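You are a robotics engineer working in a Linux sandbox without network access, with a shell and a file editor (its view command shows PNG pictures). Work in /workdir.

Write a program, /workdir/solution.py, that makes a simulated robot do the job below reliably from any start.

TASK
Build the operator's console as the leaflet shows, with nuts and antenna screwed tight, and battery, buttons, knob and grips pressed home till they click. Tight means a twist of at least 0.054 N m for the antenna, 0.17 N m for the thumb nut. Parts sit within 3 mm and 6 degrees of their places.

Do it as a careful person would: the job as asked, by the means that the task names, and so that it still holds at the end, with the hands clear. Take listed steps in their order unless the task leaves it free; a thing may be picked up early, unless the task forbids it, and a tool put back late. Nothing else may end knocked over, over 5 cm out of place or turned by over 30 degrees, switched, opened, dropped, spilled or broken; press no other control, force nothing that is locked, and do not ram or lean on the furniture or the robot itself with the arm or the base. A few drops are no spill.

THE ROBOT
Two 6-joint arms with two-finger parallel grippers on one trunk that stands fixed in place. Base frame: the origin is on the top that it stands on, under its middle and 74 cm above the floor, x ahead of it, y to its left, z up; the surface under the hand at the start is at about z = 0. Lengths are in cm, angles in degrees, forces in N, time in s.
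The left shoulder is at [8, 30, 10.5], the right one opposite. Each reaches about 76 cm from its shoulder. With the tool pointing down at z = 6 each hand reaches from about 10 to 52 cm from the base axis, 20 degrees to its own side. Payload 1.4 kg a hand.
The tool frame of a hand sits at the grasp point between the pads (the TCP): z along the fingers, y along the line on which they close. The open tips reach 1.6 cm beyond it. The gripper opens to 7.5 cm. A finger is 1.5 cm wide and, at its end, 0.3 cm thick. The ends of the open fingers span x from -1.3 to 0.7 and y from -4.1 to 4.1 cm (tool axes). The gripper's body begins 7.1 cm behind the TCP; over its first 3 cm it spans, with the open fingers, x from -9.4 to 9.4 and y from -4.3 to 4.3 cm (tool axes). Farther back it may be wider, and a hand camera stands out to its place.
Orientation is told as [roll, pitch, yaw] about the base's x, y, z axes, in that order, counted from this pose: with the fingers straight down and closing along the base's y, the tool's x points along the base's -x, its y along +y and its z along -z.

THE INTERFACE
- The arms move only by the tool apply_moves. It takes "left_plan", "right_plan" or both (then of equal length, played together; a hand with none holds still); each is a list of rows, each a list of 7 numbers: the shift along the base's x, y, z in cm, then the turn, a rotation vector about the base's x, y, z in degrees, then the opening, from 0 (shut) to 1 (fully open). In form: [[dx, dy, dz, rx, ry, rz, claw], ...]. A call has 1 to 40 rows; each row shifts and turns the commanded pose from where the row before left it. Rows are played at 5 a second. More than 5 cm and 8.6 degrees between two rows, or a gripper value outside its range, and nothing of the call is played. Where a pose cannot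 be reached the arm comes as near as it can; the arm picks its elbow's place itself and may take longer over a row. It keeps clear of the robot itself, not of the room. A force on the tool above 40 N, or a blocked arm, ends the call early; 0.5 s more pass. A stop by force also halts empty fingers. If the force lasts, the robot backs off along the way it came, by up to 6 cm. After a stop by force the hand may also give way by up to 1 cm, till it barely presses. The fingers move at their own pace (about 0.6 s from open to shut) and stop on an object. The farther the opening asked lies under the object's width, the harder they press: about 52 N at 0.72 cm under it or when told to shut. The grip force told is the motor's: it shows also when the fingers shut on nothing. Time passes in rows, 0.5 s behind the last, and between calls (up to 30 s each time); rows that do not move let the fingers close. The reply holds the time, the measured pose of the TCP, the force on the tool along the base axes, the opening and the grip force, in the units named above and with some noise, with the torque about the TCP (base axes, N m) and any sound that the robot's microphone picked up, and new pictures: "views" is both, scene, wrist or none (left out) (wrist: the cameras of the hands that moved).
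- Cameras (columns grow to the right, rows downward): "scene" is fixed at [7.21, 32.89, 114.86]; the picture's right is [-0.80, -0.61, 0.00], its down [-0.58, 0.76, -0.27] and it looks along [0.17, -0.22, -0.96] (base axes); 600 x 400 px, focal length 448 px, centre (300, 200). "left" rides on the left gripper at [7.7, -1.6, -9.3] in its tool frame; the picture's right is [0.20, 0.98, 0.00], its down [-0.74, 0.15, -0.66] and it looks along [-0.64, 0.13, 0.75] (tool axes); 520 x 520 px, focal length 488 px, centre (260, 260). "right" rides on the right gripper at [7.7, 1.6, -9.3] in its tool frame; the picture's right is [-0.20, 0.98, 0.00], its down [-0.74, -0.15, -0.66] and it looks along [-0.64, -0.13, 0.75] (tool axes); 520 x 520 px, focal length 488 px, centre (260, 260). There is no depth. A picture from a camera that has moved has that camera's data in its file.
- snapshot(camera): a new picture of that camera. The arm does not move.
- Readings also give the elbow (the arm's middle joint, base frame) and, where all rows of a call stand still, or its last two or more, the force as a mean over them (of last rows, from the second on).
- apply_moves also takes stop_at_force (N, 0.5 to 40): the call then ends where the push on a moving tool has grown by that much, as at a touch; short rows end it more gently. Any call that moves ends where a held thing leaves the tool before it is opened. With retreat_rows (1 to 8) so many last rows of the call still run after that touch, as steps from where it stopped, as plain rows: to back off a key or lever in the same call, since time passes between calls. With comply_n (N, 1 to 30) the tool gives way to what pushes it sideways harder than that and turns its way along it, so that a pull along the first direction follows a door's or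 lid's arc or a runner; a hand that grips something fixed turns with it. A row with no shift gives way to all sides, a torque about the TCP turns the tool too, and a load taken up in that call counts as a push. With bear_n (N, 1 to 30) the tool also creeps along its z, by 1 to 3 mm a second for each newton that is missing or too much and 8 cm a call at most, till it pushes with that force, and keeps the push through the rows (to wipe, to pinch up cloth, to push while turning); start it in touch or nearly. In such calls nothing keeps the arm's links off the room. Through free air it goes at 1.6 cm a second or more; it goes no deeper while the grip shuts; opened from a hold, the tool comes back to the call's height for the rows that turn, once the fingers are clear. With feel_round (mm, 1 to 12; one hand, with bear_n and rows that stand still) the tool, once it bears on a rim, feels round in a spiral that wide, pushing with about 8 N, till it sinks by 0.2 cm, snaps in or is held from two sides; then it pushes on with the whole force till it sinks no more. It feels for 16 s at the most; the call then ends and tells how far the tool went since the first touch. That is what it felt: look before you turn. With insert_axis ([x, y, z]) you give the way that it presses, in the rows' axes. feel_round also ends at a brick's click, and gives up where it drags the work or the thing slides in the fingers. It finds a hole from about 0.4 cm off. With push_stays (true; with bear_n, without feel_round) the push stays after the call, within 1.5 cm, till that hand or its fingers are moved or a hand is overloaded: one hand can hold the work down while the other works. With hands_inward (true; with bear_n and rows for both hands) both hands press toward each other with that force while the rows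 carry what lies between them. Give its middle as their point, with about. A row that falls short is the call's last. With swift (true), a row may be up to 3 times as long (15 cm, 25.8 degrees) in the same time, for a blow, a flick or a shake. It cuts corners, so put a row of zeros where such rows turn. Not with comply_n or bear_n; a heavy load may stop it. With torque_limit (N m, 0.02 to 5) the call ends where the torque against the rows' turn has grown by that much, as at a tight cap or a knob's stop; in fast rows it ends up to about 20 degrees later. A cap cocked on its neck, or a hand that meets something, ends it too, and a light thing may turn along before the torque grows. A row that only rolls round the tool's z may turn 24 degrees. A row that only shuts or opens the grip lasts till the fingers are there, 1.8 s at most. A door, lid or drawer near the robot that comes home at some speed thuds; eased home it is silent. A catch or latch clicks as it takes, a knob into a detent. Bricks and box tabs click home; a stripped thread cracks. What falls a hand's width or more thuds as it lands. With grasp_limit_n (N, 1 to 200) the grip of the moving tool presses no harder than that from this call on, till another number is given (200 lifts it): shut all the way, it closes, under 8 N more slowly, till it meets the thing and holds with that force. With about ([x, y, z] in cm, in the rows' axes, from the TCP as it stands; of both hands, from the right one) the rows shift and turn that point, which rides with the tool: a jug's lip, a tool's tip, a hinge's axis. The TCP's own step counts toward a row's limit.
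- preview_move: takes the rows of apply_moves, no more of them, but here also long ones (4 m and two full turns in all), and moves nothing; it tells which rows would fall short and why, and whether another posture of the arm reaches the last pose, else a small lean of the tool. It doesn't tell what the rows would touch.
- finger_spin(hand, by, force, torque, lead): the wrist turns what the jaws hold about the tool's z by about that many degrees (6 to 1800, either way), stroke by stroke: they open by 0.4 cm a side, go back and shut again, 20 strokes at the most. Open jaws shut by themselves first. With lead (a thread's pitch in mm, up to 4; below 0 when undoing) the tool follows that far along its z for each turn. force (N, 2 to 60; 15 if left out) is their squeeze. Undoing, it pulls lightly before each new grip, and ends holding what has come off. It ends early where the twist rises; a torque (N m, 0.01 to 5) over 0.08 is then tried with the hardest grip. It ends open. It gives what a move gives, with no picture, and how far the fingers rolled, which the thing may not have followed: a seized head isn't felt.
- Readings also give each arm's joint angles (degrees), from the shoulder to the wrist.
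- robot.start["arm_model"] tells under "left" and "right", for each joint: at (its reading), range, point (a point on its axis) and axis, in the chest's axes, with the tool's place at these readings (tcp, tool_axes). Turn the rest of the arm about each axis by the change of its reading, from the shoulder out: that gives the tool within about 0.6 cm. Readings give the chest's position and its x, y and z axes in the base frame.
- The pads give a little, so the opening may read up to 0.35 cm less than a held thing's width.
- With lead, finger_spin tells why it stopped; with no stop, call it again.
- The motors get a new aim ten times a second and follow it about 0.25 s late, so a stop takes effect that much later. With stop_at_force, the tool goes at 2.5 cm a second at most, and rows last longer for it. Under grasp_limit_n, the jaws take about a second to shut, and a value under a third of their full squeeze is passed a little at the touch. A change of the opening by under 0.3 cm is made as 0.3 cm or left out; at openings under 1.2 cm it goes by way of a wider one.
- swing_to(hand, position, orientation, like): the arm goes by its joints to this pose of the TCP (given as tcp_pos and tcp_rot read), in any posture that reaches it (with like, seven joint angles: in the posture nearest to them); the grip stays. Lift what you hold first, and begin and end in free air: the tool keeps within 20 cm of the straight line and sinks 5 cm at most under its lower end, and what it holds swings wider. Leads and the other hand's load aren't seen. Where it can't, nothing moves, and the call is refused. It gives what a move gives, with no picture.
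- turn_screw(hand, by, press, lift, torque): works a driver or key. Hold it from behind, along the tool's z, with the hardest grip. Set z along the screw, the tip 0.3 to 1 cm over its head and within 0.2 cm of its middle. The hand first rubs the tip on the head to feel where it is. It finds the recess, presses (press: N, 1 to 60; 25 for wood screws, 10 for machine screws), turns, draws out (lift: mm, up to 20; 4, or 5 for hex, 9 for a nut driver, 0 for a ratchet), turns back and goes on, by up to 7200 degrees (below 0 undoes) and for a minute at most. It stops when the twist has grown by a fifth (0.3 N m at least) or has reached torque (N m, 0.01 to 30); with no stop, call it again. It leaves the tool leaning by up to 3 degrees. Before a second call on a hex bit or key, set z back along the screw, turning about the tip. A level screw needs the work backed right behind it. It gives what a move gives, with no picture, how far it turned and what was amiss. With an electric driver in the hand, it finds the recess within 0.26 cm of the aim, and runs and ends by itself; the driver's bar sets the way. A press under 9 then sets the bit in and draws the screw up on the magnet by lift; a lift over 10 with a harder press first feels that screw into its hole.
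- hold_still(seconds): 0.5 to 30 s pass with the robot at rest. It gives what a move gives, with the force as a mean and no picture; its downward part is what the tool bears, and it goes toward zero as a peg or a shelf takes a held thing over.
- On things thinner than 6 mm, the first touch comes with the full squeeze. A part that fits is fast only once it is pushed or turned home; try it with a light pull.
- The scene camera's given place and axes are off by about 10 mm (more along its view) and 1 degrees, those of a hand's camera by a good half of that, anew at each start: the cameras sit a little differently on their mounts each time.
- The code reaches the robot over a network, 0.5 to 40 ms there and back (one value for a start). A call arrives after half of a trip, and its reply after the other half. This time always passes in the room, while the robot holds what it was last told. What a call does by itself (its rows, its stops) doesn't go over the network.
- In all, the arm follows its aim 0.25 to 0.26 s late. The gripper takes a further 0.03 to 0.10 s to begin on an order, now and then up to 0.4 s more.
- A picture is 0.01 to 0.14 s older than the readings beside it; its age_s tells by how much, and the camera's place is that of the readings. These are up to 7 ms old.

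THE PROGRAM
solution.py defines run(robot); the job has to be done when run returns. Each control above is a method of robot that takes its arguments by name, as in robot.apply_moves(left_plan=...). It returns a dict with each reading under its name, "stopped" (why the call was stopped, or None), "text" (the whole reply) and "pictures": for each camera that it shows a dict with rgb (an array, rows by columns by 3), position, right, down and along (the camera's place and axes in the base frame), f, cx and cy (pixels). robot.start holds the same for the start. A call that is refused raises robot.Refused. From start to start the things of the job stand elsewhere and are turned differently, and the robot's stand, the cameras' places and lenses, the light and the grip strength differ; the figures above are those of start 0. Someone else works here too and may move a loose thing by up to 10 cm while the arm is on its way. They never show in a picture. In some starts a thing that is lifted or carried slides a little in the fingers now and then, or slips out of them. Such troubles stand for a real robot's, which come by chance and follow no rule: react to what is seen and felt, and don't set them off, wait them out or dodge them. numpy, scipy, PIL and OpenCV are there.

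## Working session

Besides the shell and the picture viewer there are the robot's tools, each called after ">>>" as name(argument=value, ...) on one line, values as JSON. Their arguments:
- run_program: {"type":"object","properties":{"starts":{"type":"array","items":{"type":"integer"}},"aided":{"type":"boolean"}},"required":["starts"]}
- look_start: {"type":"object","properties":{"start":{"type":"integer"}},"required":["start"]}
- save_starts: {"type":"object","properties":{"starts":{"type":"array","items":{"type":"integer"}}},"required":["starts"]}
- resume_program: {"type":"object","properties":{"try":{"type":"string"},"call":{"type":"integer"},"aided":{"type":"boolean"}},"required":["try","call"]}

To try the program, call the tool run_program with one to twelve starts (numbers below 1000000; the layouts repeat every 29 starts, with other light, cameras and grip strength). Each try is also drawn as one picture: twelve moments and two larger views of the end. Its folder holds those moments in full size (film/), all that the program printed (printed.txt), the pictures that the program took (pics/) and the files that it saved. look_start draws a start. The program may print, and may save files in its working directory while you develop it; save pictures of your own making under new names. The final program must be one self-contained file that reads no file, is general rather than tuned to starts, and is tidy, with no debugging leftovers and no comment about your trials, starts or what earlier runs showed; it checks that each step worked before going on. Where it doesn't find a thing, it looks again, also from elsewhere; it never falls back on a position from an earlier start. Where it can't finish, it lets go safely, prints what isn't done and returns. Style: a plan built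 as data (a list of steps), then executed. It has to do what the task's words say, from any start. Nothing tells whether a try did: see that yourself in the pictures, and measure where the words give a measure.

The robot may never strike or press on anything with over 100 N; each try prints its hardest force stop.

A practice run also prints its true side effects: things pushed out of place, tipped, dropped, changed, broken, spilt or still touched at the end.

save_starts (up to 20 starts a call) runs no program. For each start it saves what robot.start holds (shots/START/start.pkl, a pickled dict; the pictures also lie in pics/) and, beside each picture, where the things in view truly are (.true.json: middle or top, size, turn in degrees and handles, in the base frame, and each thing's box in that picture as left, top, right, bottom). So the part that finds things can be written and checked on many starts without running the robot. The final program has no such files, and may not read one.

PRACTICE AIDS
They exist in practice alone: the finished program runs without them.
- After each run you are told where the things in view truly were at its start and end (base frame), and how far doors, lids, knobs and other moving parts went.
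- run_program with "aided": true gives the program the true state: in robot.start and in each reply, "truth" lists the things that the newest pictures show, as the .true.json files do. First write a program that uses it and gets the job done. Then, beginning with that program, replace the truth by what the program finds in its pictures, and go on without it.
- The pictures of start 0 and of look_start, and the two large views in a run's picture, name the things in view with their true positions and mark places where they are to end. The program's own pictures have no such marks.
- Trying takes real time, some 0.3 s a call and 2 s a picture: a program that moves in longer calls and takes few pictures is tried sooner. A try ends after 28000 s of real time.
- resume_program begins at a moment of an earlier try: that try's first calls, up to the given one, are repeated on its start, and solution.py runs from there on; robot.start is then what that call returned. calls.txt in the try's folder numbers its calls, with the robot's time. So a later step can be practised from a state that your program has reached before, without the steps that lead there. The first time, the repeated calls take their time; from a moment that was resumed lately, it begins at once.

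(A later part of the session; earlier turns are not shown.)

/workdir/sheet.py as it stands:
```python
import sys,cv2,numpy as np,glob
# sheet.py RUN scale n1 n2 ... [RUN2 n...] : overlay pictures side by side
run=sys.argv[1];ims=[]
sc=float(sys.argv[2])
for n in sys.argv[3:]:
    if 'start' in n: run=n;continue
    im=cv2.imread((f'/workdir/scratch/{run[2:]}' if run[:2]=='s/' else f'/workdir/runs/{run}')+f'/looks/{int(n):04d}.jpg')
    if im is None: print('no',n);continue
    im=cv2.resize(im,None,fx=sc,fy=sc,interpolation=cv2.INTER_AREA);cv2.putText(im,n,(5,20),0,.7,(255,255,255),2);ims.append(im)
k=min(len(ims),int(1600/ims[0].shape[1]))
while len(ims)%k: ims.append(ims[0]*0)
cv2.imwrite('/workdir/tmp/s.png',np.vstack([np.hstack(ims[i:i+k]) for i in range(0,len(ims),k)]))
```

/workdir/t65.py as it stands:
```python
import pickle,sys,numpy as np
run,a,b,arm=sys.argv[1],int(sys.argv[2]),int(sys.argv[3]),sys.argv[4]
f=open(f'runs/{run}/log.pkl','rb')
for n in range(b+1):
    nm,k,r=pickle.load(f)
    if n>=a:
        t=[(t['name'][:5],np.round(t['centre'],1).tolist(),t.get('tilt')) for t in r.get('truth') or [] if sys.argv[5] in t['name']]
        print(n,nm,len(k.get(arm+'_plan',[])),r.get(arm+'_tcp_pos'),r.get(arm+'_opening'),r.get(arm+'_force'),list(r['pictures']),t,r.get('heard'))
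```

>>> run_program(starts=[1,18,22,25,26,20,21,24,28,2,4,5], aided=true)

```text
start 1: the program ran to its end; ended at 1786 s after 1161 calls; force stops 0; side effects: none; picture: runs/037_start1/film.png
truly, at the start (base frame, cm): circuit board middle [33.3, -39.6, 2.1], turned -67.0 degrees; face panel middle [44.3, 20.6, 1.0], turned -85.0 degrees; radio module middle [43.6, -11.7, 2.3], turned -140.0 degrees; joystick module middle [31.0, 15.0, 3.6], turned 50.0 degrees; dust boot middle [14.8, -17.2, 1.0], turned -149.0 degrees; joystick module middle [12.3, -10.6, 3.6], turned -162.0 degrees; dust boot middle [50.7, -18.8, 1.0], turned 156.0 degrees; battery middle [19.3, 14.8, 1.2], turned 48.0 degrees; antenna middle [50.6, -42.2, 3.1], turned -110.0 degrees; ball grip middle [14.3, 26.8, 1.4], turned -102.0 degrees; thumb nut middle [32.1, 30.8, 0.8], turned -39.0 degrees; ball grip middle [35.3, -56.2, 1.4], turned 130.0 degrees; thumb nut middle [12.5, -48.7, 0.8], turned -42.0 degrees; green button middle [51.7, -61.2, 0.7], turned -153.0 degrees; yellow button middle [31.0, 20.3, 0.7], turned 178.0 degrees; blue button middle [19.6, -43.3, 0.7], turned -123.0 degrees
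truly, at the end (base frame, cm): face panel middle [31.7, -12.2, 5.0], turned -90.0 degrees; dust boot middle [27.6, -4.2, 5.4], turned 22.0 degrees; dust boot middle [27.5, -20.2, 5.4], turned 35.0 degrees; antenna middle [36.0, -19.9, 7.6], turned -67.0 degrees; ball grip middle [27.6, -20.2, 8.4], turned -99.0 degrees; thumb nut middle [32.2, -22.9, 5.1], turned 73.0 degrees; ball grip middle [27.6, -4.2, 8.4], turned 62.0 degrees; thumb nut middle [32.2, -1.3, 5.1], turned 163.0 degrees; green button middle [27.3, -8.1, 5.3], turned -63.0 degrees; yellow button middle [27.3, -10.8, 5.3], turned 130.0 degrees; blue button middle [27.3, -13.5, 5.3], turned 15.0 degrees; white button middle [27.3, -16.2, 5.3], turned -130.0 degrees; dial knob middle [36.1, -9.3, 5.4], turned 154.0 degrees; stop button middle [36.0, -14.7, 5.8], turned 17.0 degrees; console case middle [31.6, -12.1, 2.7], turned -90.0 degrees
cpu 119

start 18: the program ran to its end; ended at 1126 s after 550 calls; force stops 0; side effects: console dish was pushed out of place; console panel is still touched; picture: runs/037_start18/film.png
truly, at the start (base frame, cm): circuit board middle [41.9, -3.7, 2.1], turned -94.0 degrees; face panel middle [56.3, 53.7, 1.0], turned 8.0 degrees; radio module middle [44.6, 36.2, 2.3], turned 93.0 degrees; joystick module middle [26.1, 54.9, 3.6], turned 135.0 degrees; dust boot middle [24.6, 47.8, 1.0], turned -15.0 degrees; joystick module middle [17.9, 1.2, 3.6], turned -80.0 degrees; dust boot middle [24.8, -14.0, 1.0], turned 37.0 degrees; battery middle [17.4, 26.4, 1.2], turned 73.0 degrees; antenna middle [36.7, -15.7, 3.1], turned -51.0 degrees; ball grip middle [29.6, 41.3, 1.4], turned -79.0 degrees; thumb nut middle [18.6, 19.6, 0.8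], turned 140.0 degrees; ball grip middle [52.7, -25.3, 1.4], turned -17.0 degrees; thumb nut middle [19.9, 11.8, 0.8], turned 157.0 degrees; green button middle [25.0, -27.2, 0.7], turned 23.0 degrees; yellow button middle [4.8, 46.1, 0.7], turned 88.0 degrees; blue button middle [43.3, 5.6, 0.7], turned -28.0 degrees
truly, at the end (base frame, cm): circuit board middle [31.5, 18.0, 3.3], turned -90.0 degrees; face panel middle [31.5, 18.0, 11.0], turned -90.0 degrees; joystick module middle [27.0, 10.0, 4.6], turned 0.0 degrees; dust boot middle [24.6, 47.8, 1.0], turned -15.0 degrees; dust boot middle [24.8, -14.0, 1.0], turned 37.0 degrees; antenna middle [33.2, -16.7, 0.6], turned -74.0 degrees; ball grip middle [29.6, 41.3, 1.4], turned -79.0 degrees; thumb nut middle [18.6, 19.6, 0.8], turned 140.0 degrees; ball grip middle [45.5, -26.6, 1.4], turned -32.0 degrees; thumb nut middle [19.9, 11.8, 0.8], turned 157.0 degrees; green button middle [25.0, -27.2, 0.7], turned 23.0 degrees; yellow button middle [4.8, 46.1, 0.7], turned 88.0 degrees; white button middle [18.7, 54.8, 0.7], turned -172.0 degrees; dial knob middle [34.9, 48.4, 0.9], turned -104.0 degrees; stop button middle [19.8, -25.8, 1.2], turned 73.0 degrees; console case middle [31.5, 18.0, 2.7], turned -90.0 degrees
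step 5 RuntimeError('dev time limit')
cpu 114

start 22: the program ran to its end; ended at 1686 s after 1178 calls; force stops 0; side effects: none; picture: runs/037_start22/film.png
truly, at the start (base frame, cm): circuit board middle [48.1, -24.3, 2.1], turned -91.0 degrees; face panel middle [48.1, 28.4, 1.0], turned 177.0 degrees; radio module middle [18.3, -15.1, 2.3], turned -45.0 degrees; joystick module middle [29.0, 22.5, 3.6], turned -143.0 degrees; dust boot middle [17.0, 11.8, 1.0], turned -35.0 degrees; joystick module middle [25.6, -26.6, 3.6], turned 150.0 degrees; dust boot middle [33.0, -54.1, 1.0], turned -42.0 degrees; battery middle [50.6, -6.9, 1.2], turned -156.0 degrees; antenna middle [31.7, -41.8, 3.1], turned -68.0 degrees; thumb nut middle [43.4, -14.7, 0.8], turned 108.0 degrees; ball grip middle [16.4, -26.7, 1.4], turned 143.0 degrees; thumb nut middle [6.7, -5.2, 0.8], turned -4.0 degrees; green button middle [41.6, -49.0, 0.7], turned -159.0 degrees; yellow button middle [13.8, 20.2, 0.7], turned 100.0 degrees; blue button middle [32.5, -21.6, 0.7], turned 27.0 degrees; white button middle [28.8, 39.8, 0.7], turned -171.0 degrees
truly, at the end (base frame, cm): face panel middle [31.6, -2.0, 5.0], turned -90.0 degrees; radio module middle [36.1, -9.7, 3.0], turned -91.0 degrees; dust boot middle [27.7, 6.0, 5.4], turned 135.0 degrees; dust boot middle [27.7, -9.9, 5.4], turned 60.0 degrees; antenna middle [36.1, -9.7, 7.6], turned 3.0 degrees; ball grip middle [27.7, -9.9, 8.4], turned 14.0 degrees; thumb nut middle [32.2, 8.8, 5.1], turned -179.0 degrees; ball grip middle [27.6, 6.0, 8.4], turned -48.0 degrees; thumb nut middle [32.3, -12.8, 5.1], turned 131.0 degrees; green button middle [27.3, 2.1, 5.3], turned -62.0 degrees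; yellow button middle [27.4, -0.6, 5.3], turned -33.0 degrees; blue button middle [27.4, -3.3, 5.3], turned 48.0 degrees; white button middle [27.4, -6.0, 5.3], turned 119.0 degrees; dial knob middle [36.1, 0.9, 5.4], turned 141.0 degrees; stop button middle [36.1, -4.5, 5.8], turned -115.0 degrees; tennis ball middle [56.6, -37.5, 3.7], turned 94.0 degrees
cpu 121

start 25: the program ran to its end; ended at 1025 s after 587 calls; force stops 0; side effects: none; picture: runs/037_start25/film.png
truly, at the start (base frame, cm): circuit board middle [43.1, -17.8, 2.1], turned -86.0 degrees; face panel middle [56.3, 40.1, 1.0], turned -129.0 degrees; radio module middle [49.4, -6.3, 2.3], turned -32.0 degrees; joystick module middle [27.7, 20.9, 3.6], turned -21.0 degrees; dust boot middle [21.4, 21.2, 1.0], turned -93.0 degrees; joystick module middle [23.5, -28.9, 3.6], turned -102.0 degrees; dust boot middle [40.3, -29.6, 1.0], turned -50.0 degrees; battery middle [46.9, 5.0, 1.2], turned -89.0 degrees; antenna middle [51.8, -30.1, 3.1], turned -106.0 degrees; ball grip middle [14.2, 5.2, 1.4], turned 3.0 degrees; thumb nut middle [13.4, -0.6, 0.8], turned 137.0 degrees; ball grip middle [39.6, -35.2, 1.4], turned 12.0 degrees; thumb nut middle [27.7, -36.0, 0.8], turned -132.0 degrees; green button middle [13.1, -25.7, 0.7], turned 78.0 degrees; yellow button middle [35.7, 23.9, 0.7], turned -1.0 degrees; blue button middle [14.8, -17.1, 0.7], turned 6.0 degrees
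truly, at the end (base frame, cm): circuit board middle [31.7, 3.0, 3.3], turned -91.0 degrees; face panel middle [31.8, 3.0, 5.0], turned -90.0 degrees; joystick module middle [27.8, 11.0, 4.3], turned -91.0 degrees; dust boot middle [21.4, 21.2, 1.0], turned -93.0 degrees; joystick module middle [27.7, -5.0, 4.3], turned -90.0 degrees; dust boot middle [40.3, -29.6, 1.0], turned -50.0 degrees; antenna middle [51.9, -29.9, 3.1], turned -105.0 degrees; ball grip middle [14.2, 5.2, 1.4], turned 3.0 degrees; thumb nut middle [32.4, 13.8, 5.1], turned -40.0 degrees; ball grip middle [39.6, -35.2, 1.4], turned 12.0 degrees; thumb nut middle [32.3, -7.8, 5.1], turned 54.0 degrees; green button middle [13.1, -25.7, 0.7], turned 78.0 degrees; yellow button middle [35.7, 23.9, 0.7], turned -1.0 degrees; blue button middle [14.8, -17.1, 0.7], turned 6.0 degrees; white button middle [29.5, 33.4, 0.7], turned -18.0 degrees; dial knob middle [30.4, 41.3, 0.9], turned 71.0 degrees
FAILED step 8
cpu 72

start 26: the program ran to its end; ended at 1656 s after 1013 calls; force stops 0; side effects: none; picture: runs/037_start26/film.png
truly, at the start (base frame, cm): circuit board middle [29.8, -35.0, 2.1], turned 106.0 degrees; face panel middle [57.4, 42.2, 1.0], turned 173.0 degrees; radio module middle [46.8, -9.5, 2.3], turned 89.0 degrees; joystick module middle [31.5, 27.7, 3.6], turned 53.0 degrees; dust boot middle [17.9, 19.5, 1.0], turned 128.0 degrees; joystick module middle [42.9, 6.5, 3.6], turned 103.0 degrees; dust boot middle [32.0, -13.3, 1.0], turned -160.0 degrees; battery middle [17.0, 31.1, 1.2], turned -149.0 degrees; antenna middle [39.0, -18.2, 3.1], turned -110.0 degrees; ball grip middle [17.1, 8.9, 1.4], turned 55.0 degrees; thumb nut middle [38.2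, 26.8, 0.8], turned -77.0 degrees; ball grip middle [25.5, -13.3, 1.4], turned 57.0 degrees; thumb nut middle [9.7, -9.6, 0.8], turned 2.0 degrees; green button middle [10.4, 5.5, 0.7], turned -91.0 degrees; yellow button middle [11.7, 40.7, 0.7], turned 69.0 degrees; blue button middle [20.7, -5.4, 0.7], turned 126.0 degrees
truly, at the end (base frame, cm): face panel middle [31.7, 8.0, 5.0], turned -90.0 degrees; dust boot middle [27.6, 16.0, 5.4], turned -45.0 degrees; dust boot middle [27.5, 0.1, 5.4], turned -155.0 degrees; antenna middle [36.0, 0.2, 7.6], turned 117.0 degrees; ball grip middle [27.6, 16.0, 8.4], turned -124.0 degrees; thumb nut middle [32.2, 18.8, 5.1], turned 68.0 degrees; ball grip middle [27.5, 0.1, 8.4], turned 49.0 degrees; thumb nut middle [32.2, -2.8, 5.1], turned 63.0 degrees; green button middle [27.3, 12.1, 5.3], turned 19.0 degrees; yellow button middle [27.3, 9.4, 5.3], turned -68.0 degrees; blue button middle [27.3, 6.7, 5.3], turned 156.0 degrees; white button middle [27.3, 4.0, 5.3], turned -66.0 degrees; dial knob middle [36.1, 10.8, 5.4], turned -93.0 degrees; stop button middle [36.0, 5.4, 5.8], turned -13.0 degrees; console case middle [31.6, 8.0, 2.7], turned -90.0 degrees; tennis ball middle [51.6, -30.7, 3.7], turned 57.0 degrees
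cpu 120

start 20: the program ran to its end; ended at 1733 s after 1136 calls; force stops 0; side effects: none; picture: runs/037_start20/film.png
truly, at the start (base frame, cm): circuit board middle [45.4, -5.2, 2.1], turned -82.0 degrees; face panel middle [46.2, 48.6, 1.0], turned -95.0 degrees; radio module middle [49.3, 16.3, 2.3], turned 57.0 degrees; joystick module middle [14.0, 17.5, 3.6], turned -125.0 degrees; dust boot middle [18.9, 46.4, 1.0], turned -1.0 degrees; joystick module middle [29.8, -7.0, 3.6], turned 27.0 degrees; dust boot middle [19.7, -11.2, 1.0], turned 35.0 degrees; battery middle [32.6, 1.4, 1.2], turned 152.0 degrees; antenna middle [30.7, -20.8, 3.1], turned -58.0 degrees; ball grip middle [24.2, 45.6, 1.4], turned -11.0 degrees; thumb nut middle [31.6, 35.6, 0.8], turned 30.0 degrees; ball grip middle [38.3, -31.9, 1.4], turned 47.0 degrees; thumb nut middle [43.3, 26.9, 0.8], turned 138.0 degrees; green button middle [12.7, 11.7, 0.7], turned 162.0 degrees; yellow button middle [31.9, 60.6, 0.7], turned 14.0 degrees; blue button middle [41.1, -20.0, 0.7], turned 144.0 degrees
truly, at the end (base frame, cm): face panel middle [31.7, 17.9, 5.0], turned -90.0 degrees; dust boot middle [27.8, 26.0, 5.4], turned -66.0 degrees; dust boot middle [27.7, 9.9, 5.4], turned -97.0 degrees; antenna middle [36.1, 10.1, 7.6], turned 18.0 degrees; ball grip middle [27.7, 25.9, 8.4], turned 13.0 degrees; thumb nut middle [32.4, 28.7, 5.1], turned -1.0 degrees; ball grip middle [27.7, 9.9, 8.4], turned -45.0 degrees; thumb nut middle [32.3, 7.1, 5.1], turned 151.0 degrees; green button middle [27.4, 22.0, 5.3], turned 158.0 degrees; yellow button middle [27.4, 19.3, 5.3], turned -4.0 degrees; blue button middle [27.4, 16.6, 5.3], turned -100.0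 degrees; white button middle [27.4, 13.9, 5.3], turned 22.0 degrees; dial knob middle [36.2, 20.7, 5.4], turned -159.0 degrees; stop button middle [36.1, 15.3, 5.8], turned 118.0 degrees; console case middle [31.7, 17.9, 2.7], turned -90.0 degrees; long post middle [33.7, -69.5, 4.5], turned -90.0 degrees
cpu 131

start 21: the program ran to its end; ended at 1022 s after 354 calls; force stops 0; side effects: none; picture: runs/037_start21/film.png
truly, at the start (base frame, cm): circuit board middle [46.8, -24.3, 2.1], turned -91.0 degrees; face panel middle [50.7, 35.1, 1.0], turned -105.0 degrees; radio module middle [43.6, -1.3, 2.3], turned 146.0 degrees; joystick module middle [26.8, 27.0, 3.6], turned -94.0 degrees; dust boot middle [11.1, 16.5, 1.0], turned 167.0 degrees; joystick module middle [32.9, -20.9, 3.6], turned -99.0 degrees; dust boot middle [32.4, -34.7, 1.0], turned -104.0 degrees; battery middle [35.6, 18.0, 1.2], turned 82.0 degrees; antenna middle [34.1, -42.1, 3.1], turned -56.0 degrees; thumb nut middle [47.4, 8.1, 0.8], turned -174.0 degrees; ball grip middle [38.1, -37.2, 1.4], turned -169.0 degrees; thumb nut middle [18.1, -3.7, 0.8], turned -3.0 degrees; green button middle [26.2, -25.6, 0.7], turned 31.0 degrees; blue button middle [16.9, -20.1, 0.7], turned -105.0 degrees; white button middle [26.6, 20.7, 0.7], turned -33.0 degrees; dial knob middle [49.4, 0.5, 0.9], turned 79.0 degrees
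truly, at the end (base frame, cm): circuit board middle [46.8, -24.3, 2.1], turned -91.0 degrees; face panel middle [50.7, 35.1, 1.0], turned -105.0 degrees; radio module middle [35.9, -9.8, 3.0], turned 90.0 degrees; joystick module middle [27.5, -10.0, 4.3], turned -90.0 degrees; dust boot middle [11.1, 16.5, 1.0], turned 167.0 degrees; joystick module middle [27.5, 6.0, 4.3], turned -180.0 degrees; dust boot middle [32.4, -34.7, 1.0], turned -104.0 degrees; battery middle [26.8, 19.0, 1.2], turned 76.0 degrees; antenna middle [34.1, -42.1, 3.1], turned -56.0 degrees; thumb nut middle [47.4, 8.1, 0.8], turned -174.0 degrees; ball grip middle [38.1, -37.2, 1.4], turned -169.0 degrees; thumb nut middle [18.1, -3.7, 0.8], turned -3.0 degrees; green button middle [26.2, -25.6, 0.7], turned 31.0 degrees; yellow button middle [28.2, 42.7, 0.7], turned 52.0 degrees; blue button middle [16.9, -20.1, 0.7], turned -105.0 degrees; white button middle [20.8, 22.6, 0.7], turned -61.0 degrees
step 3 RuntimeError('dev time limit')
cpu 114

start 24: the program ran to its end; ended at 1690 s after 1041 calls; force stops 0; side effects: none; picture: runs/037_start24/film.png
truly, at the start (base frame, cm): circuit board middle [46.6, -13.9, 2.1], turned -86.0 degrees; face panel middle [43.0, 41.2, 1.0], turned -116.0 degrees; radio module middle [51.1, 12.4, 2.3], turned -50.0 degrees; joystick module middle [15.1, 26.5, 3.6], turned -94.0 degrees; dust boot middle [44.8, 15.7, 1.0], turned 75.0 degrees; joystick module middle [44.1, -1.7, 3.6], turned -12.0 degrees; dust boot middle [35.8, -34.3, 1.0], turned -76.0 degrees; battery middle [32.0, -11.9, 1.2], turned 96.0 degrees; antenna middle [29.5, -28.1, 3.1], turned -101.0 degrees; ball grip middle [23.7, 44.6, 1.4],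 turned -31.0 degrees; thumb nut middle [16.2, 14.0, 0.8], turned -122.0 degrees; ball grip middle [20.2, -10.4, 1.4], turned 12.0 degrees; green button middle [52.9, 1.4, 0.7], turned -114.0 degrees; blue button middle [39.9, -27.0, 0.7], turned -10.0 degrees; white button middle [21.8, 51.5, 0.7], turned 2.0 degrees; dial knob middle [26.1, 24.9, 0.9], turned 47.0 degrees
truly, at the end (base frame, cm): face panel middle [31.6, 7.9, 5.0], turned -90.0 degrees; dust boot middle [27.6, 16.0, 5.4], turned -144.0 degrees; dust boot middle [27.4, 0.0, 5.4], turned -177.0 degrees; antenna middle [35.9, 0.2, 7.6], turned -41.0 degrees; ball grip middle [27.6, 16.0, 8.4], turned 45.0 degrees; thumb nut middle [32.3, 18.8, 5.1], turned -11.0 degrees; ball grip middle [27.5, 0.0, 8.4], turned 135.0 degrees; thumb nut middle [32.1, -2.8, 5.1], turned -5.0 degrees; green button middle [27.3, 12.1, 5.3], turned 13.0 degrees; yellow button middle [27.3, 9.4, 5.3], turned -82.0 degrees; blue button middle [27.2, 6.7, 5.3], turned 31.0 degrees; white button middle [27.2, 4.0, 5.3], turned -76.0 degrees; dial knob middle [36.1, 10.7, 5.4], turned 92.0 degrees; stop button middle [35.9, 5.3, 5.8], turned -23.0 degrees; console case middle [31.6, 8.0, 2.7], turned -91.0 degrees
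cpu 113

start 28: the program ran to its end; ended at 1714 s after 1220 calls; force stops 0; side effects: none; picture: runs/037_start28/film.png
truly, at the start (base frame, cm): circuit board middle [37.4, -6.1, 2.1], turned 15.0 degrees; face panel middle [51.3, 54.6, 1.0], turned 177.0 degrees; radio module middle [45.6, 33.6, 2.3], turned -58.0 degrees; dust boot middle [18.9, 16.8, 1.0], turned -74.0 degrees; joystick module middle [13.9, -7.4, 3.6], turned -156.0 degrees; dust boot middle [12.2, 6.7, 1.0], turned -156.0 degrees; battery middle [37.4, 36.7, 1.2], turned 166.0 degrees; antenna middle [37.4, -23.9, 3.1], turned -92.0 degrees; ball grip middle [28.0, 59.9, 1.4], turned -43.0 degrees; thumb nut middle [34.0, 62.0, 0.8], turned 166.0 degrees; ball grip middle [22.3, -17.5, 1.4], turned 34.0 degrees; thumb nut middle [14.9, 25.7, 0.8], turned 118.0 degrees; green button middle [20.0, -9.6, 0.7], turned -125.0 degrees; yellow button middle [49.5, 15.9, 0.7], turned -123.0 degrees; blue button middle [49.5, 20.0, 0.7], turned 15.0 degrees; white button middle [45.0, 14.1, 0.7], turned 21.0 degrees
truly, at the end (base frame, cm): face panel middle [31.6, 17.9, 5.0], turned -90.0 degrees; dust boot middle [27.5, 10.0, 5.4], turned -92.0 degrees; dust boot middle [27.5, 26.0, 5.4], turned -142.0 degrees; antenna middle [35.9, 10.2, 7.6], turned 16.0 degrees; ball grip middle [27.5, 26.0, 8.4], turned -24.0 degrees; thumb nut middle [32.2, 28.8, 5.1], turned 74.0 degrees; ball grip middle [27.5, 10.1, 8.4], turned 45.0 degrees; thumb nut middle [32.1, 7.2, 5.1], turned -134.0 degrees; green button middle [27.2, 22.0, 5.3], turned -141.0 degrees; yellow button middle [27.2, 19.3, 5.3], turned 96.0 degrees; blue button middle [27.2, 16.6, 5.3], turned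 31.0 degrees; white button middle [27.3, 13.9, 5.3], turned -141.0 degrees; dial knob middle [36.0, 20.8, 5.4], turned -149.0 degrees; stop button middle [36.0, 15.4, 5.8], turned 47.0 degrees; console case middle [31.5, 18.0, 2.7], turned -90.0 degrees; short post middle [28.3, -69.5, 2.5], turned -90.0 degrees
cpu 116

start 2: the program ran to its end; ended at 1639 s after 1022 calls; force stops 0; side effects: none; picture: runs/037_start2/film.png
truly, at the start (base frame, cm): circuit board middle [44.8, -34.6, 2.1], turned -178.0 degrees; face panel middle [39.9, 17.9, 1.0], turned -91.0 degrees; radio module middle [46.9, -11.4, 2.3], turned 149.0 degrees; joystick module middle [17.7, 3.5, 3.6], turned 87.0 degrees; dust boot middle [27.0, 16.9, 1.0], turned 179.0 degrees; joystick module middle [11.7, -14.4, 3.6], turned 76.0 degrees; dust boot middle [15.4, -44.0, 1.0], turned -16.0 degrees; battery middle [49.0, -5.1, 1.2], turned -34.0 degrees; antenna middle [30.3, -54.1, 3.1], turned -51.0 degrees; ball grip middle [10.0, 15.2, 1.4], turned 27.0 degrees; thumb nut middle [20.5, -17.5, 0.8], turned 102.0 degrees; thumb nut middle [41.5, -45.7, 0.8], turned 85.0 degrees; green button middle [32.5, -30.1, 0.7], turned 108.0 degrees; yellow button middle [27.8, 4.4, 0.7], turned -60.0 degrees; blue button middle [49.6, -19.3, 0.7], turned -1.0 degrees; white button middle [20.3, -4.4, 0.7], turned -31.0 degrees
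truly, at the end (base frame, cm): circuit board middle [31.6, -12.1, 3.3], turned -89.0 degrees; face panel middle [31.7, -12.1, 5.0], turned -89.0 degrees; radio module middle [36.1, -19.8, 3.0], turned -90.0 degrees; dust boot middle [27.8, -20.0, 5.4], turned 129.0 degrees; joystick module middle [27.8, -20.0, 4.3], turned 91.0 degrees; dust boot middle [27.5, -4.1, 5.4], turned -114.0 degrees; antenna middle [36.1, -19.8, 7.6], turned 23.0 degrees; ball grip middle [27.8, -20.0, 8.4], turned -45.0 degrees; thumb nut middle [32.4, -22.8, 5.1], turned 66.0 degrees; ball grip middle [27.5, -4.1, 8.4], turned -116.0 degrees; thumb nut middle [32.1, -1.2, 5.1], turned 155.0 degrees; green button middle [27.3, -8.1, 5.3], turned 112.0 degrees; yellow button middle [27.3, -10.8, 5.3], turned -107.0 degrees; blue button middle [27.3, -13.5, 5.3], turned 18.0 degrees; white button middle [27.4, -16.2, 5.3], turned 137.0 degrees; dial knob middle [36.1, -9.2, 5.4], turned 168.0 degrees
cpu 110

start 4: the program ran to its end; ended at 1700 s after 1049 calls; force stops 0; side effects: none; picture: runs/037_start4/film.png
truly, at the start (base frame, cm): circuit board middle [48.1, -26.0, 2.1], turned -68.0 degrees; face panel middle [46.7, 25.9, 1.0], turned -95.0 degrees; radio module middle [52.6, 6.9, 2.3], turned -101.0 degrees; dust boot middle [17.4, 20.3, 1.0], turned -105.0 degrees; joystick module middle [47.1, -1.9, 3.6], turned 27.0 degrees; dust boot middle [22.8, -51.4, 1.0], turned -90.0 degrees; battery middle [42.5, -11.6, 1.2], turned -100.0 degrees; antenna middle [39.5, -38.3, 3.1], turned -103.0 degrees; ball grip middle [10.7, 16.7, 1.4], turned -177.0 degrees; thumb nut middle [29.9, 25.8, 0.8], turned 19.0 degrees; ball grip middle [10.8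, -16.7, 1.4], turned 10.0 degrees; thumb nut middle [18.6, 0.2, 0.8], turned -55.0 degrees; green button middle [34.1, -21.8, 0.7], turned 77.0 degrees; yellow button middle [20.7, 25.7, 0.7], turned 92.0 degrees; blue button middle [27.1, -54.7, 0.7], turned 163.0 degrees; white button middle [29.5, 38.4, 0.7], turned -122.0 degrees
truly, at the end (base frame, cm): face panel middle [31.7, -2.1, 5.0], turned -91.0 degrees; dust boot middle [27.8, 6.1, 5.4], turned 66.0 degrees; joystick module middle [27.6, -10.0, 4.3], turned 179.0 degrees; dust boot middle [27.5, -10.0, 5.4], turned 171.0 degrees; antenna middle [36.0, -9.8, 7.6], turned -43.0 degrees; ball grip middle [27.8, 6.1, 8.4], turned 66.0 degrees; thumb nut middle [32.4, 8.8, 5.1], turned 124.0 degrees; ball grip middle [27.6, -10.0, 8.4], turned 135.0 degrees; thumb nut middle [32.2, -12.8, 5.1], turned -97.0 degrees; green button middle [27.4, 2.1, 5.3], turned 97.0 degrees; yellow button middle [27.4, -0.6, 5.3], turned -62.0 degrees; blue button middle [27.4, -3.3, 5.3], turned -105.0 degrees; white button middle [27.4, -6.0, 5.3], turned 27.0 degrees; dial knob middle [36.2, 0.8, 5.4], turned 77.0 degrees; stop button middle [36.1, -4.6, 5.8], turned 165.0 degrees; tennis ball middle [50.3, -44.4, 3.7], turned 61.0 degrees
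cpu 116

start 5: the program ran to its end; ended at 1643 s after 954 calls; force stops 0; side effects: none; picture: runs/037_start5/film.png
truly, at the start (base frame, cm): circuit board middle [38.7, -10.1, 2.1], turned 1.0 degrees; face panel middle [43.7, 46.6, 1.0], turned -88.0 degrees; radio module middle [25.2, -1.4, 2.3], turned -1.0 degrees; joystick module middle [18.0, 33.7, 3.6], turned 86.0 degrees; dust boot middle [14.6, 51.1, 1.0], turned -55.0 degrees; joystick module middle [47.8, -0.1, 3.6], turned 161.0 degrees; dust boot middle [19.4, -24.6, 1.0], turned 129.0 degrees; battery middle [48.5, 17.3, 1.2], turned -3.0 degrees; antenna middle [53.3, -10.4, 3.1], turned -106.0 degrees; ball grip middle [44.8, 30.0, 1.4], turned 172.0 degrees; thumb nut middle [17.0, 40.0, 0.8], turned -82.0 degrees; ball grip middle [32.6, 1.9, 1.4], turned -7.0 degrees; thumb nut middle [13.1, -15.8, 0.8], turned 115.0 degrees; green button middle [31.0, -26.9, 0.7], turned 8.0 degrees; yellow button middle [32.1, 42.9, 0.7], turned -86.0 degrees; blue button middle [48.0, 8.0, 0.7], turned 180.0 degrees
truly, at the end (base frame, cm): face panel middle [31.5, 17.9, 5.0], turned -90.0 degrees; radio module middle [35.9, 10.2, 3.0], turned -91.0 degrees; dust boot middle [27.4, 26.0, 5.4], turned -145.0 degrees; dust boot middle [27.5, 9.9, 5.4], turned 13.0 degrees; antenna middle [35.9, 10.2, 7.6], turned -45.0 degrees; ball grip middle [27.4, 25.9, 8.4], turned -102.0 degrees; thumb nut middle [32.0, 28.8, 5.1], turned -78.0 degrees; ball grip middle [27.5, 10.0, 8.4], turned 10.0 degrees; thumb nut middle [32.2, 7.2, 5.1], turned 145.0 degrees; green button middle [27.1, 22.0, 5.3], turned -59.0 degrees; yellow button middle [27.1, 19.3, 5.3], turned -100.0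 degrees; blue button middle [27.2, 16.6, 5.3], turned -160.0 degrees; white button middle [27.2, 13.9, 5.3], turned -157.0 degrees; dial knob middle [35.9, 20.8, 5.4], turned -10.0 degrees; stop button middle [35.9, 15.4, 5.8], turned 129.0 degrees; console case middle [31.5, 18.0, 2.7], turned -90.0 degrees
cpu 110
```

```bash
cd /workdir; for r in runs/037_*; do echo $r $(grep -c "DONE" $r/notes.txt) snaps $(grep TEXT $r/notes.txt | grep -o "snap\|click" | wc -l) $(grep TROUBLE $r/notes.txt | sed 's/.*TROUBLE //' | cut -c1-42 | sort | uniq -c | tr -s ' ' | tr '\n' ';'); done; grep -h "PLAN\|TROUBLE\|GRIP\|SLID\|FOUND\|DRIFT\|STOPPED" runs/037_start21/notes.txt | awk -F'[][ ]' '$2>100' | cut -c1-170 | head -50
```

```text
runs/037_start1 19 snaps 9 1 the fingers have not taken the dust boot p;
runs/037_start18 5 snaps 1 1 the arm cannot get there; 2 the face panel does not go down; 1 the face panel is not where it was; 1 the face panel is nowhere to be seen;
runs/037_start2 19 snaps 9
runs/037_start20 19 snaps 9
runs/037_start21 3 snaps 0 1 stopped in row 7 (left hand): the held thi; 1 the battery is not where it was; 3 the battery is nowhere to be seen;
runs/037_start22 19 snaps 9
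runs/037_start24 19 snaps 9
runs/037_start25 8 snaps 1 7 no grip suits the antenna; 1 the fingers have not taken the antenna pro; 1 there is no free way for the arm;
runs/037_start26 19 snaps 9
runs/037_start28 19 snaps 9
runs/037_start4 19 snaps 9
runs/037_start5 19 snaps 9
[102 236s] TROUBLE stopped in row 7 (left hand): the held thing left the tool; the commanded pose is now the measured one
[107 246s]  FOUND white button [ 20.44  22.97 -14.8 ] [26.35 21.07 40.33]
[120 288s] DRIFT [ 0.69 -0.64  2.47 -3.29 -0.7   3.09]
[174 453s] TROUBLE the battery is nowhere to be seen
[244 676s] TROUBLE the battery is nowhere to be seen
[309 882s]  FOUND ball in its dish [ 56.51 -41.91  32.25] [ 56.42 -41.89  31.58]
[314 897s] TROUBLE the battery is nowhere to be seen
[344 987s]  FOUND battery [  26.49   19.04 -101.9 ] False
[344 987s] PLAN battery 4.42 left [26.56 19.05] lean [-0. -0.] None 1.80
[345 994s] TROUBLE the battery is not where it was
```

```bash
cd /workdir; python t65.py 037_start21 100 107 left batt | cut -c1-150; python sheet.py 037_start21 0.5 101 106 107 345; grep "^\[10[67] \|^\[345 " runs/037_start21/notes.txt | grep -v late | cut -c1-190
```

```text
100 snapshot 0 None None None ['left'] [('batte', [35.7, 18.0, 1.2], 0)] None
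101 apply_moves 33 [34.87, 16.42, 10.17] 0.0 [0.1, 0.6, -0.1] ['left'] [('batte', [26.8, 19.0, 1.2], 180)] None
102 swing_to 0 [34.88, 16.44, 10.17] 0.0 [-1.0, 0.4, -0.2] [] [('batte', [26.8, 19.0, 1.2], 180)] None
103 apply_moves 3 [34.88, 16.44, 10.17] 0.0 [-0.4, -0.3, 0.0] [] [('batte', [26.8, 19.0, 1.2], 180)] None
104 apply_moves 1 [34.89, 16.45, 10.17] 0.99 [-0.7, -0.3, 0.2] [] [('batte', [26.8, 19.0, 1.2], 180)] None
105 apply_moves 9 [34.81, 16.5, 16.61] 0.99 [-3.5, 1.3, -1.6] ['left'] [('batte', [26.8, 19.0, 1.2], 180)] None
106 apply_moves 11 [34.76, 18.48, 15.59] 7.5 [3.1, -0.5, 1.3] ['left'] [('batte', [26.8, 19.0, 1.2], 180)] None
107 apply_moves 7 [26.61, 20.73, 15.72] 7.5 [2.5, 0.1, 1.5] ['left'] [('batte', [26.8, 19.0, 1.2], 180)] None
no 101
[106 244s]   track case 0.00 edges 0.77 like 0.76 surprise 4.37 share 0.23 bare 0.00 [-0.03  0.14  0.17] True
[106 244s]   track face panel 0.00 edges 0.87 like 0.76 surprise 0.90 share 0.09 bare 0.08 [-0.04 -0.01 -0.09] True
[106 244s]   track joystick module 0.00 edges 0.74 like 0.49 surprise 0.13 share 0.39 bare 0.00 [-0. -0. -0.] True
[106 244s]   track thumb nut 0.00 edges 0.81 like 0.62 surprise 6.13 share 1.00 bare 0.01 [-0.1   0.1   0.18] True
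[106 244s]  blob 1221 [27.75 19.15] [('blue button', '0.31 0.58 0.60'), ('battery', '0.18 0.44 0.29'), ('battery', '0.08 0.25 0.51')]
[106 244s]  blob 362 [24.24 17.69] [('blue button', '0.45 0.57 0.39')]
[106 244s] LOOK left [34.59 18.92 15.73] seen ['case', 'face panel', 'joystick module', 'thumb nut']
[107 246s]   track case 0.00 edges 0.75 like 0.66 surprise 4.17 share 0.18 bare 0.00 [-0.01  0.07  0.16] True
[107 246s]   track white button 0.00 edges 0.08 like 0.00 surprise 0.54 share 1.00 bare 0.00 [-0.03  0.01  0.01] False
[107 246s]   track white button 0.70 edges 0.15 like 0.01 surprise 7.10 share 1.00 bare 0.00 [0.08 1.86 0.02] False
[107 246s]   track joystick module 0.00 edges 0.00 like 0.12 surprise 0.00 share 0.05 bare 0.00 [0. 0. 0.] False
[107 246s]  blob 5579 [26.53 19.23] [('battery', '0.21 0.30 1.00'), ('battery', '0.15 0.24 1.00'), ('battery', '0.13 0.21 1.00')]
[107 246s]  blob 1062 [20.36 23.03] [('white button', '0.76 0.86 1.00'), ('dial knob', '0.44 0.62 1.00'), ('battery', '0.03 0.25 0.76')]
[107 246s]  FOUND white button [ 20.44  22.97 -14.8 ] [26.35 21.07 40.33]
[107 246s]   track white button 0.00 edges 0.83 like 0.93 surprise 0.72 share 1.00 bare 0.01 [0.04 0.01 0.21] True
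[107 246s] LOOK left [26.51 21.15 15.94] seen ['case', 'white button']
[345 994s]   track case 0.00 edges 0.79 like 0.78 surprise 1.07 share 0.35 bare 0.00 [-0.06  0.02  0.07] True
[345 994s]   track battery 0.00 edges 0.20 like 0.67 surprise 5.23 share 1.00 bare 0.03 [ 0.   -0.05 -0.11] False
[345 994s]   track battery 0.70 edges 0.31 like 0.69 surprise 3.34 share 1.00 bare 0.03 [-0.18 -0.06 -0.2 ] False
[345 994s]   track joystick module 0.00 edges 0.76 like 0.41 surprise 2.03 share 0.79 bare 0.00 [ 0.08  0.   -0.07] True
[345 994s]   track thumb nut 0.00 edges 0.91 like 0.10 surprise 0.66 share 0.93 bare 0.00 [-0.06  0.15  0.1 ] False
[345 994s]   track thumb nut 0.70 edges 0.90 like 0.10 surprise 0.38 share 0.93 bare 0.00 [-0.04  0.15  0.09] False
[345 994s]  blob 13236 [26.64 19.  ] [('battery', '0.19 0.27 1.00'), ('battery', '0.18 0.27 1.00'), ('battery', '0.12 0.19 1.00')]
[345 994s]  blob 1213 [20.1  22.16] [('white button', '0.77 0.86 0.27'), ('dial knob', '0.57 0.80 0.23')]
[345 994s]  blob 1026 [17.65 -5.26] [('yellow button', '0.19 0.50 1.00'), ('thumb nut', '0.09 0.90 0.94')]
[345 994s] LOOK left [26.66 19.16  9.37] seen ['case', 'joystick module']
[345 994s] TROUBLE the battery is not where it was[ WARN:0@0.009] global loadsave.cpp:275 findDecoder imread_('/workdir/runs/037_start21/looks/0101.jpg'): can't open/read file: check file path/integrity
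```

View /workdir/tmp/s.png

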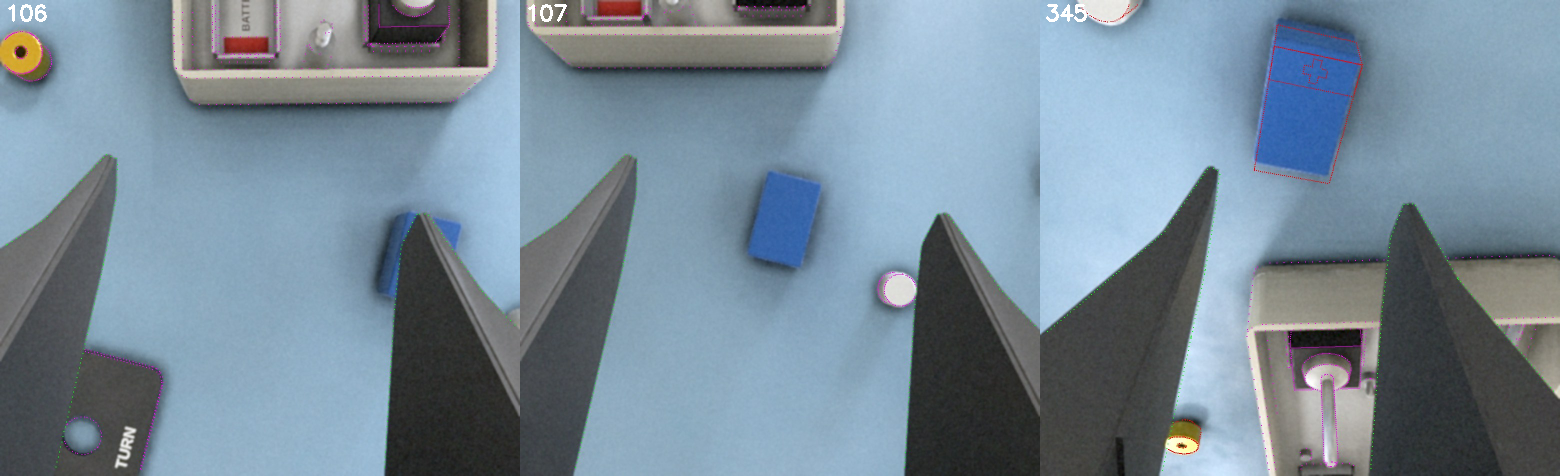

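```bash
cd /workdir; grep -h "PLAN\|TROUBLE\|GRIP\|SLID\|FOUND\|DRIFT\|STOPPED\|PUSH\|SUNK\|TEXT" runs/037_start18/notes.txt | awk -F'[][ ]' '$2>140' | cut -c1-175 | head -48; echo; grep -h "PLAN\|TROUBLE\|GRIP\|SLID\|FOUND\|DRIFT\|STOPPED\|TEXT\|NO VIEW" runs/037_start25/notes.txt | awk -F'[][ ]' '$2>540' | cut -c1-175 | head -14
```

```text
[155 265s] SUNK battery 0 below entry 0.83 [-0.02 -0.02 -0.03 -1.05  0.85 -0.04]
[156 267s] PUSH 8 [ 0.11  0.09 -0.24 -0.77  0.45  0.01] [-1.6, -0.4, 11.5]
[157 268s] PUSH 14 [ 0.19  0.08 -0.37 -0.89  0.25  0.06] [-2.3, 1.5, 19.4]
[158 269s] TEXT apply_moves ['heard: snap']
[158 269s] PUSH 17 [ 0.28  0.07 -0.53 -0.61 -0.21  0.12] [1.1, -2.8, 23.5]
[161 274s] PLAN circuit board 5.01 left [41.71 -2.68] lean [ 8. -0.] None 1.80
[179 303s] GRIP circuit board left opening 2.33 pad in part [0.   0.12 1.2 ] off [-0.1  -0.    0.07 -0.06 -0.38 -0.28]
[187 317s] SUNK circuit board 0 below entry 0.80 [ 0.01 -0.01  0.1  -1.07  0.24  0.27]
[188 318s] PUSH lay [ 0.01 -0.    0.06 -1.03  0.23  0.27] [-1.2, 0.2, 5.7]
[191 323s] PLAN face panel 13.10 left [55.05 55.2 ] lean [25. -0.] None 1.80
[201 341s] GRIP face panel left opening 2.37 pad in part [0.18 0.01 1.29] off [-0.21  0.01 -0.05  0.23 -0.82  0.24]
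[202 346s] SLID 29.21 2.77 [ 0.03  0.    0.01 -0.03 -1.39  0.1 ]
[209 355s] SLID 29.21 2.34 [ 0.04 -0.01 -0.01 -0.53 -1.04 -0.23]
[223 374s] SLID 29.21 15.46 [ 0.25 -0.01 -0.01 -0.5  -8.24 -0.36]
[230 385s] SLID 29.21 12.48 [ 0.15 -0.01  0.   -0.35 -6.99 -0.36]
[237 396s] SLID 29.21 12.99 [ 0.19 -0.01 -0.02 -0.45 -7.48 -0.36]
[244 406s] SLID 29.21 13.56 [ 0.2  -0.   -0.03 -0.21 -8.18 -0.4 ]
[245 409s] DRIFT [-0.25  0.86  1.86 -3.01 -0.23  0.27]
[252 418s] SLID 29.21 15.16 [ 0.23 -0.   -0.04 -0.23 -9.31 -0.24]
[253 420s] DRIFT [-0.07  0.33  1.   -3.73 -1.72  0.63]
[256 424s] DRIFT [-0.02 -0.2   0.06 -3.39 -2.95  0.8 ]
[258 426s] DRIFT [ 0.    0.   -0.03 -3.04 -2.92  0.82]
[261 430s] DRIFT [ 0.    0.    0.1  -3.06 -2.92  0.77]
[263 431s] SLID 29.21 18.43 [  0.35   0.01  -0.09   0.12 -13.6   -0.28]
[264 433s] DRIFT [ 0.47  0.89 -0.2  -4.12 -1.15  1.64]
[267 437s] DRIFT [ 0.   -0.1   0.12 -3.37 -1.95  1.15]
[269 439s] DRIFT [ 0.    0.    0.05 -3.11 -1.59  1.14]
[271 442s] DRIFT [ 0.    0.05 -0.03 -3.01 -1.18  1.15]
[274 444s] SLID 29.21 10.51 [ 0.2   0.04 -0.09  1.24 -9.23 -0.06]
[276 448s] SUNK face panel 0 below entry -1.67 [-1.14 -0.91  3.07 -6.31 -3.86 -1.6 ]
[279 453s] SUNK face panel 0 below entry -1.37 [-1.16 -0.74  2.77 -7.86 -4.32 -1.83]
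[281 457s] PUSH lay [-1.09 -0.89  2.6  -8.07 -5.04 -1.96] [6.9, -3.5, 24.5]
[289 477s] TEXT apply_moves ['the left forearm leant on something, up to 5 N']
[290 478s] PUSH lay [-1.54 -0.3   1.59 -7.04 -2.72 -1.63] [-0.4, -0.1, 12.7]
[295 490s] TROUBLE the face panel does not go down
[307 515s] PLAN face panel 3.15 left [45.22 38.12] lean [-0. -0.] None 1.80
[323 548s] GRIP face panel left opening 2.37 pad in part [0.05 0.01 1.03] off [-0.05  0.01  0.12  0.42 -0.23  0.29]
[362 606s] SUNK face panel 0 below entry -0.22 [ 0.19 -0.11  1.62 -1.06 -0.12 -0.06]
[370 623s] SLID 29.21 3.20 [ 0.03 -0.01 -0.03 -0.48 -1.89 -0.33]
[402 666s] SUNK face panel 0 below entry 0.05 [ 0.06 -0.02  1.35 -0.65 -1.49  0.1 ]
[408 682s] SLID 29.21 5.02 [ 0.07 -0.01 -0.02 -0.44 -2.95 -0.11]
[408 682s] SUNK face panel 0 below entry 0.33 [ 0.24  0.23  1.07 -1.66 -4.59 -0.04]
[410 685s] PUSH lay [ 0.18  0.2   0.85 -1.31 -4.5   0.08] [-0.8, -2.4, 15.0]
[423 724s] TROUBLE the face panel does not go down
[426 736s] DRIFT [-0.54  0.33 -0.1  -1.12 -3.1  -0.89]
[436 752s] PLAN face panel 2.21 left [15.56 -5.27] lean [-0. -0.] None 1.80
[438 761s] TROUBLE the face panel is not where it was
[479 902s]  FOUND leaflet [ 30.89 -20.15 -81.89] False

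[559 968s] PLAN antenna 34.05 right [ 51.43 -31.41] lean [35.   -7.36] [ 37. -42.] 1.80
[570 986s] TROUBLE the fingers have not taken the antenna properly
[573 990s] PLAN antenna inf left [ 51.41 -31.39] lean [-0. -0.] None 1.80
[574 996s] PLAN antenna inf left [ 51.41 -31.39] lean [-0. -0.] None 1.00
[575 998s] TROUBLE no grip suits the antenna
[575 998s] PLAN antenna inf left [ 51.41 -31.39] lean [-0. -0.] None 1.80
[576 1000s] PLAN antenna inf left [ 51.42 -31.39] lean [-0. -0.] None 1.00
[577 1002s] TROUBLE no grip suits the antenna
[577 1002s] PLAN antenna inf left [ 51.42 -31.39] lean [-0. -0.] None 1.80
[578 1004s] PLAN antenna inf left [ 51.42 -31.39] lean [-0. -0.] None 1.00
[579 1007s] TROUBLE no grip suits the antenna
[579 1007s] PLAN antenna inf left [ 51.42 -31.39] lean [-0. -0.] None 1.80
[580 1009s] PLAN antenna inf left [ 51.42 -31.39] lean [-0. -0.] None 1.00
[581 1011s] TROUBLE no grip suits the antenna
```

```bash
cd /workdir; awk -F'[][ ]' '$2>=202 && $2<=232' runs/037_start18/notes.txt | grep "home\|held\|LOOK" | cut -c1-150 | head -30; python sheet.py 037_start18 0.38 202 209 216 223 230 252 263 274
```

```text
[202 346s]   held 1 edges 0.72 like 0.61 surprise 0.64 [ 0.03  0.    0.01 -0.03 -1.39  0.1 ]
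[202 346s]   held 4 edges 0.72 like 0.60 surprise 0.04 [ 0.02  0.    0.01 -0.04 -1.39  0.11]
[202 346s] LOOK left [30.76 19.35 12.45] seen []
[202 346s]   home 3.67 over 2.37 tilt 5.60
[204 348s]   held 1 edges 0.71 like 0.63 surprise 2.96 [ 0.03 -0.01 -0.   -0.48 -0.98 -0.2 ]
[204 348s]   held 4 edges 0.71 like 0.63 surprise 0.26 [ 0.02 -0.01  0.   -0.54 -0.96 -0.27]
[204 348s] LOOK left [30.72 19.01 11.51] seen []
[204 348s]   home 2.18 over 1.43 tilt 0.99
[209 355s]   held 1 edges 0.70 like 0.62 surprise 3.61 [ 0.04 -0.01 -0.01 -0.53 -1.04 -0.23]
[209 355s]   held 4 edges 0.71 like 0.62 surprise 0.30 [ 0.03 -0.01 -0.   -0.57 -1.02 -0.28]
[209 355s] LOOK left [30.72 18.94 11.49] seen []
[209 355s]   home 2.92 over 1.40 tilt 2.04
[214 361s]   held 1 edges 0.71 like 0.62 surprise 0.07 [-0.01 -0.    0.01 -0.04  0.   -0.07]
[214 361s]   held 4 edges 0.72 like 0.62 surprise 0.01 [-0.01 -0.    0.01 -0.04 -0.   -0.07]
[214 361s] LOOK left [30.79 18.96 11.55] seen []
[214 361s]   home 2.22 over 1.46 tilt 1.89
[219 368s]   held 1 edges 0.71 like 0.63 surprise 0.10 [-0.   -0.    0.01 -0.05 -0.01 -0.08]
[219 368s]   held 4 edges 0.71 like 0.63 surprise 0.01 [ 0.    0.    0.   -0.05 -0.03 -0.06]
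[219 368s] LOOK left [30.84 18.98 11.58] seen []
[219 368s]   home 1.64 over 1.49 tilt 1.73
[220 370s]   home 4.56 over 2.27 tilt 6.89
[223 374s]   held 1 edges 0.21 like 0.63 surprise 5.61 [ 0.09  0.02 -0.07  0.01 -3.98  0.12]
[223 374s]   held 4 edges 0.20 like 0.62 surprise 1.47 [ 0.1   0.04  0.07  0.9  -3.02  0.74]
[223 374s]   held wide edges 0.66 like 0.67 surprise 0.76 [ 0.25 -0.01 -0.01 -0.5  -8.24 -0.36]
[223 374s] LOOK left [30.76 18.81  9.58] seen []
[223 374s]   home 6.28 over 1.94 tilt 9.21
[230 385s]   held 1 edges 0.64 like 0.66 surprise 14.12 [ 0.15 -0.01  0.   -0.35 -6.99 -0.36]
[230 385s]   held 4 edges 0.64 like 0.66 surprise 0.93 [ 0.17 -0.01 -0.01 -0.38 -7.12 -0.33]
[230 385s] LOOK left [30.85 18.48  9.73] seen []
[230 385s]   home 6.97 over 2.03 tilt 8.39
no 216[ WARN:0@0.022] global loadsave.cpp:275 findDecoder imread_('/workdir/runs/037_start18/looks/0216.jpg'): can't open/read file: check file path/integrity
```

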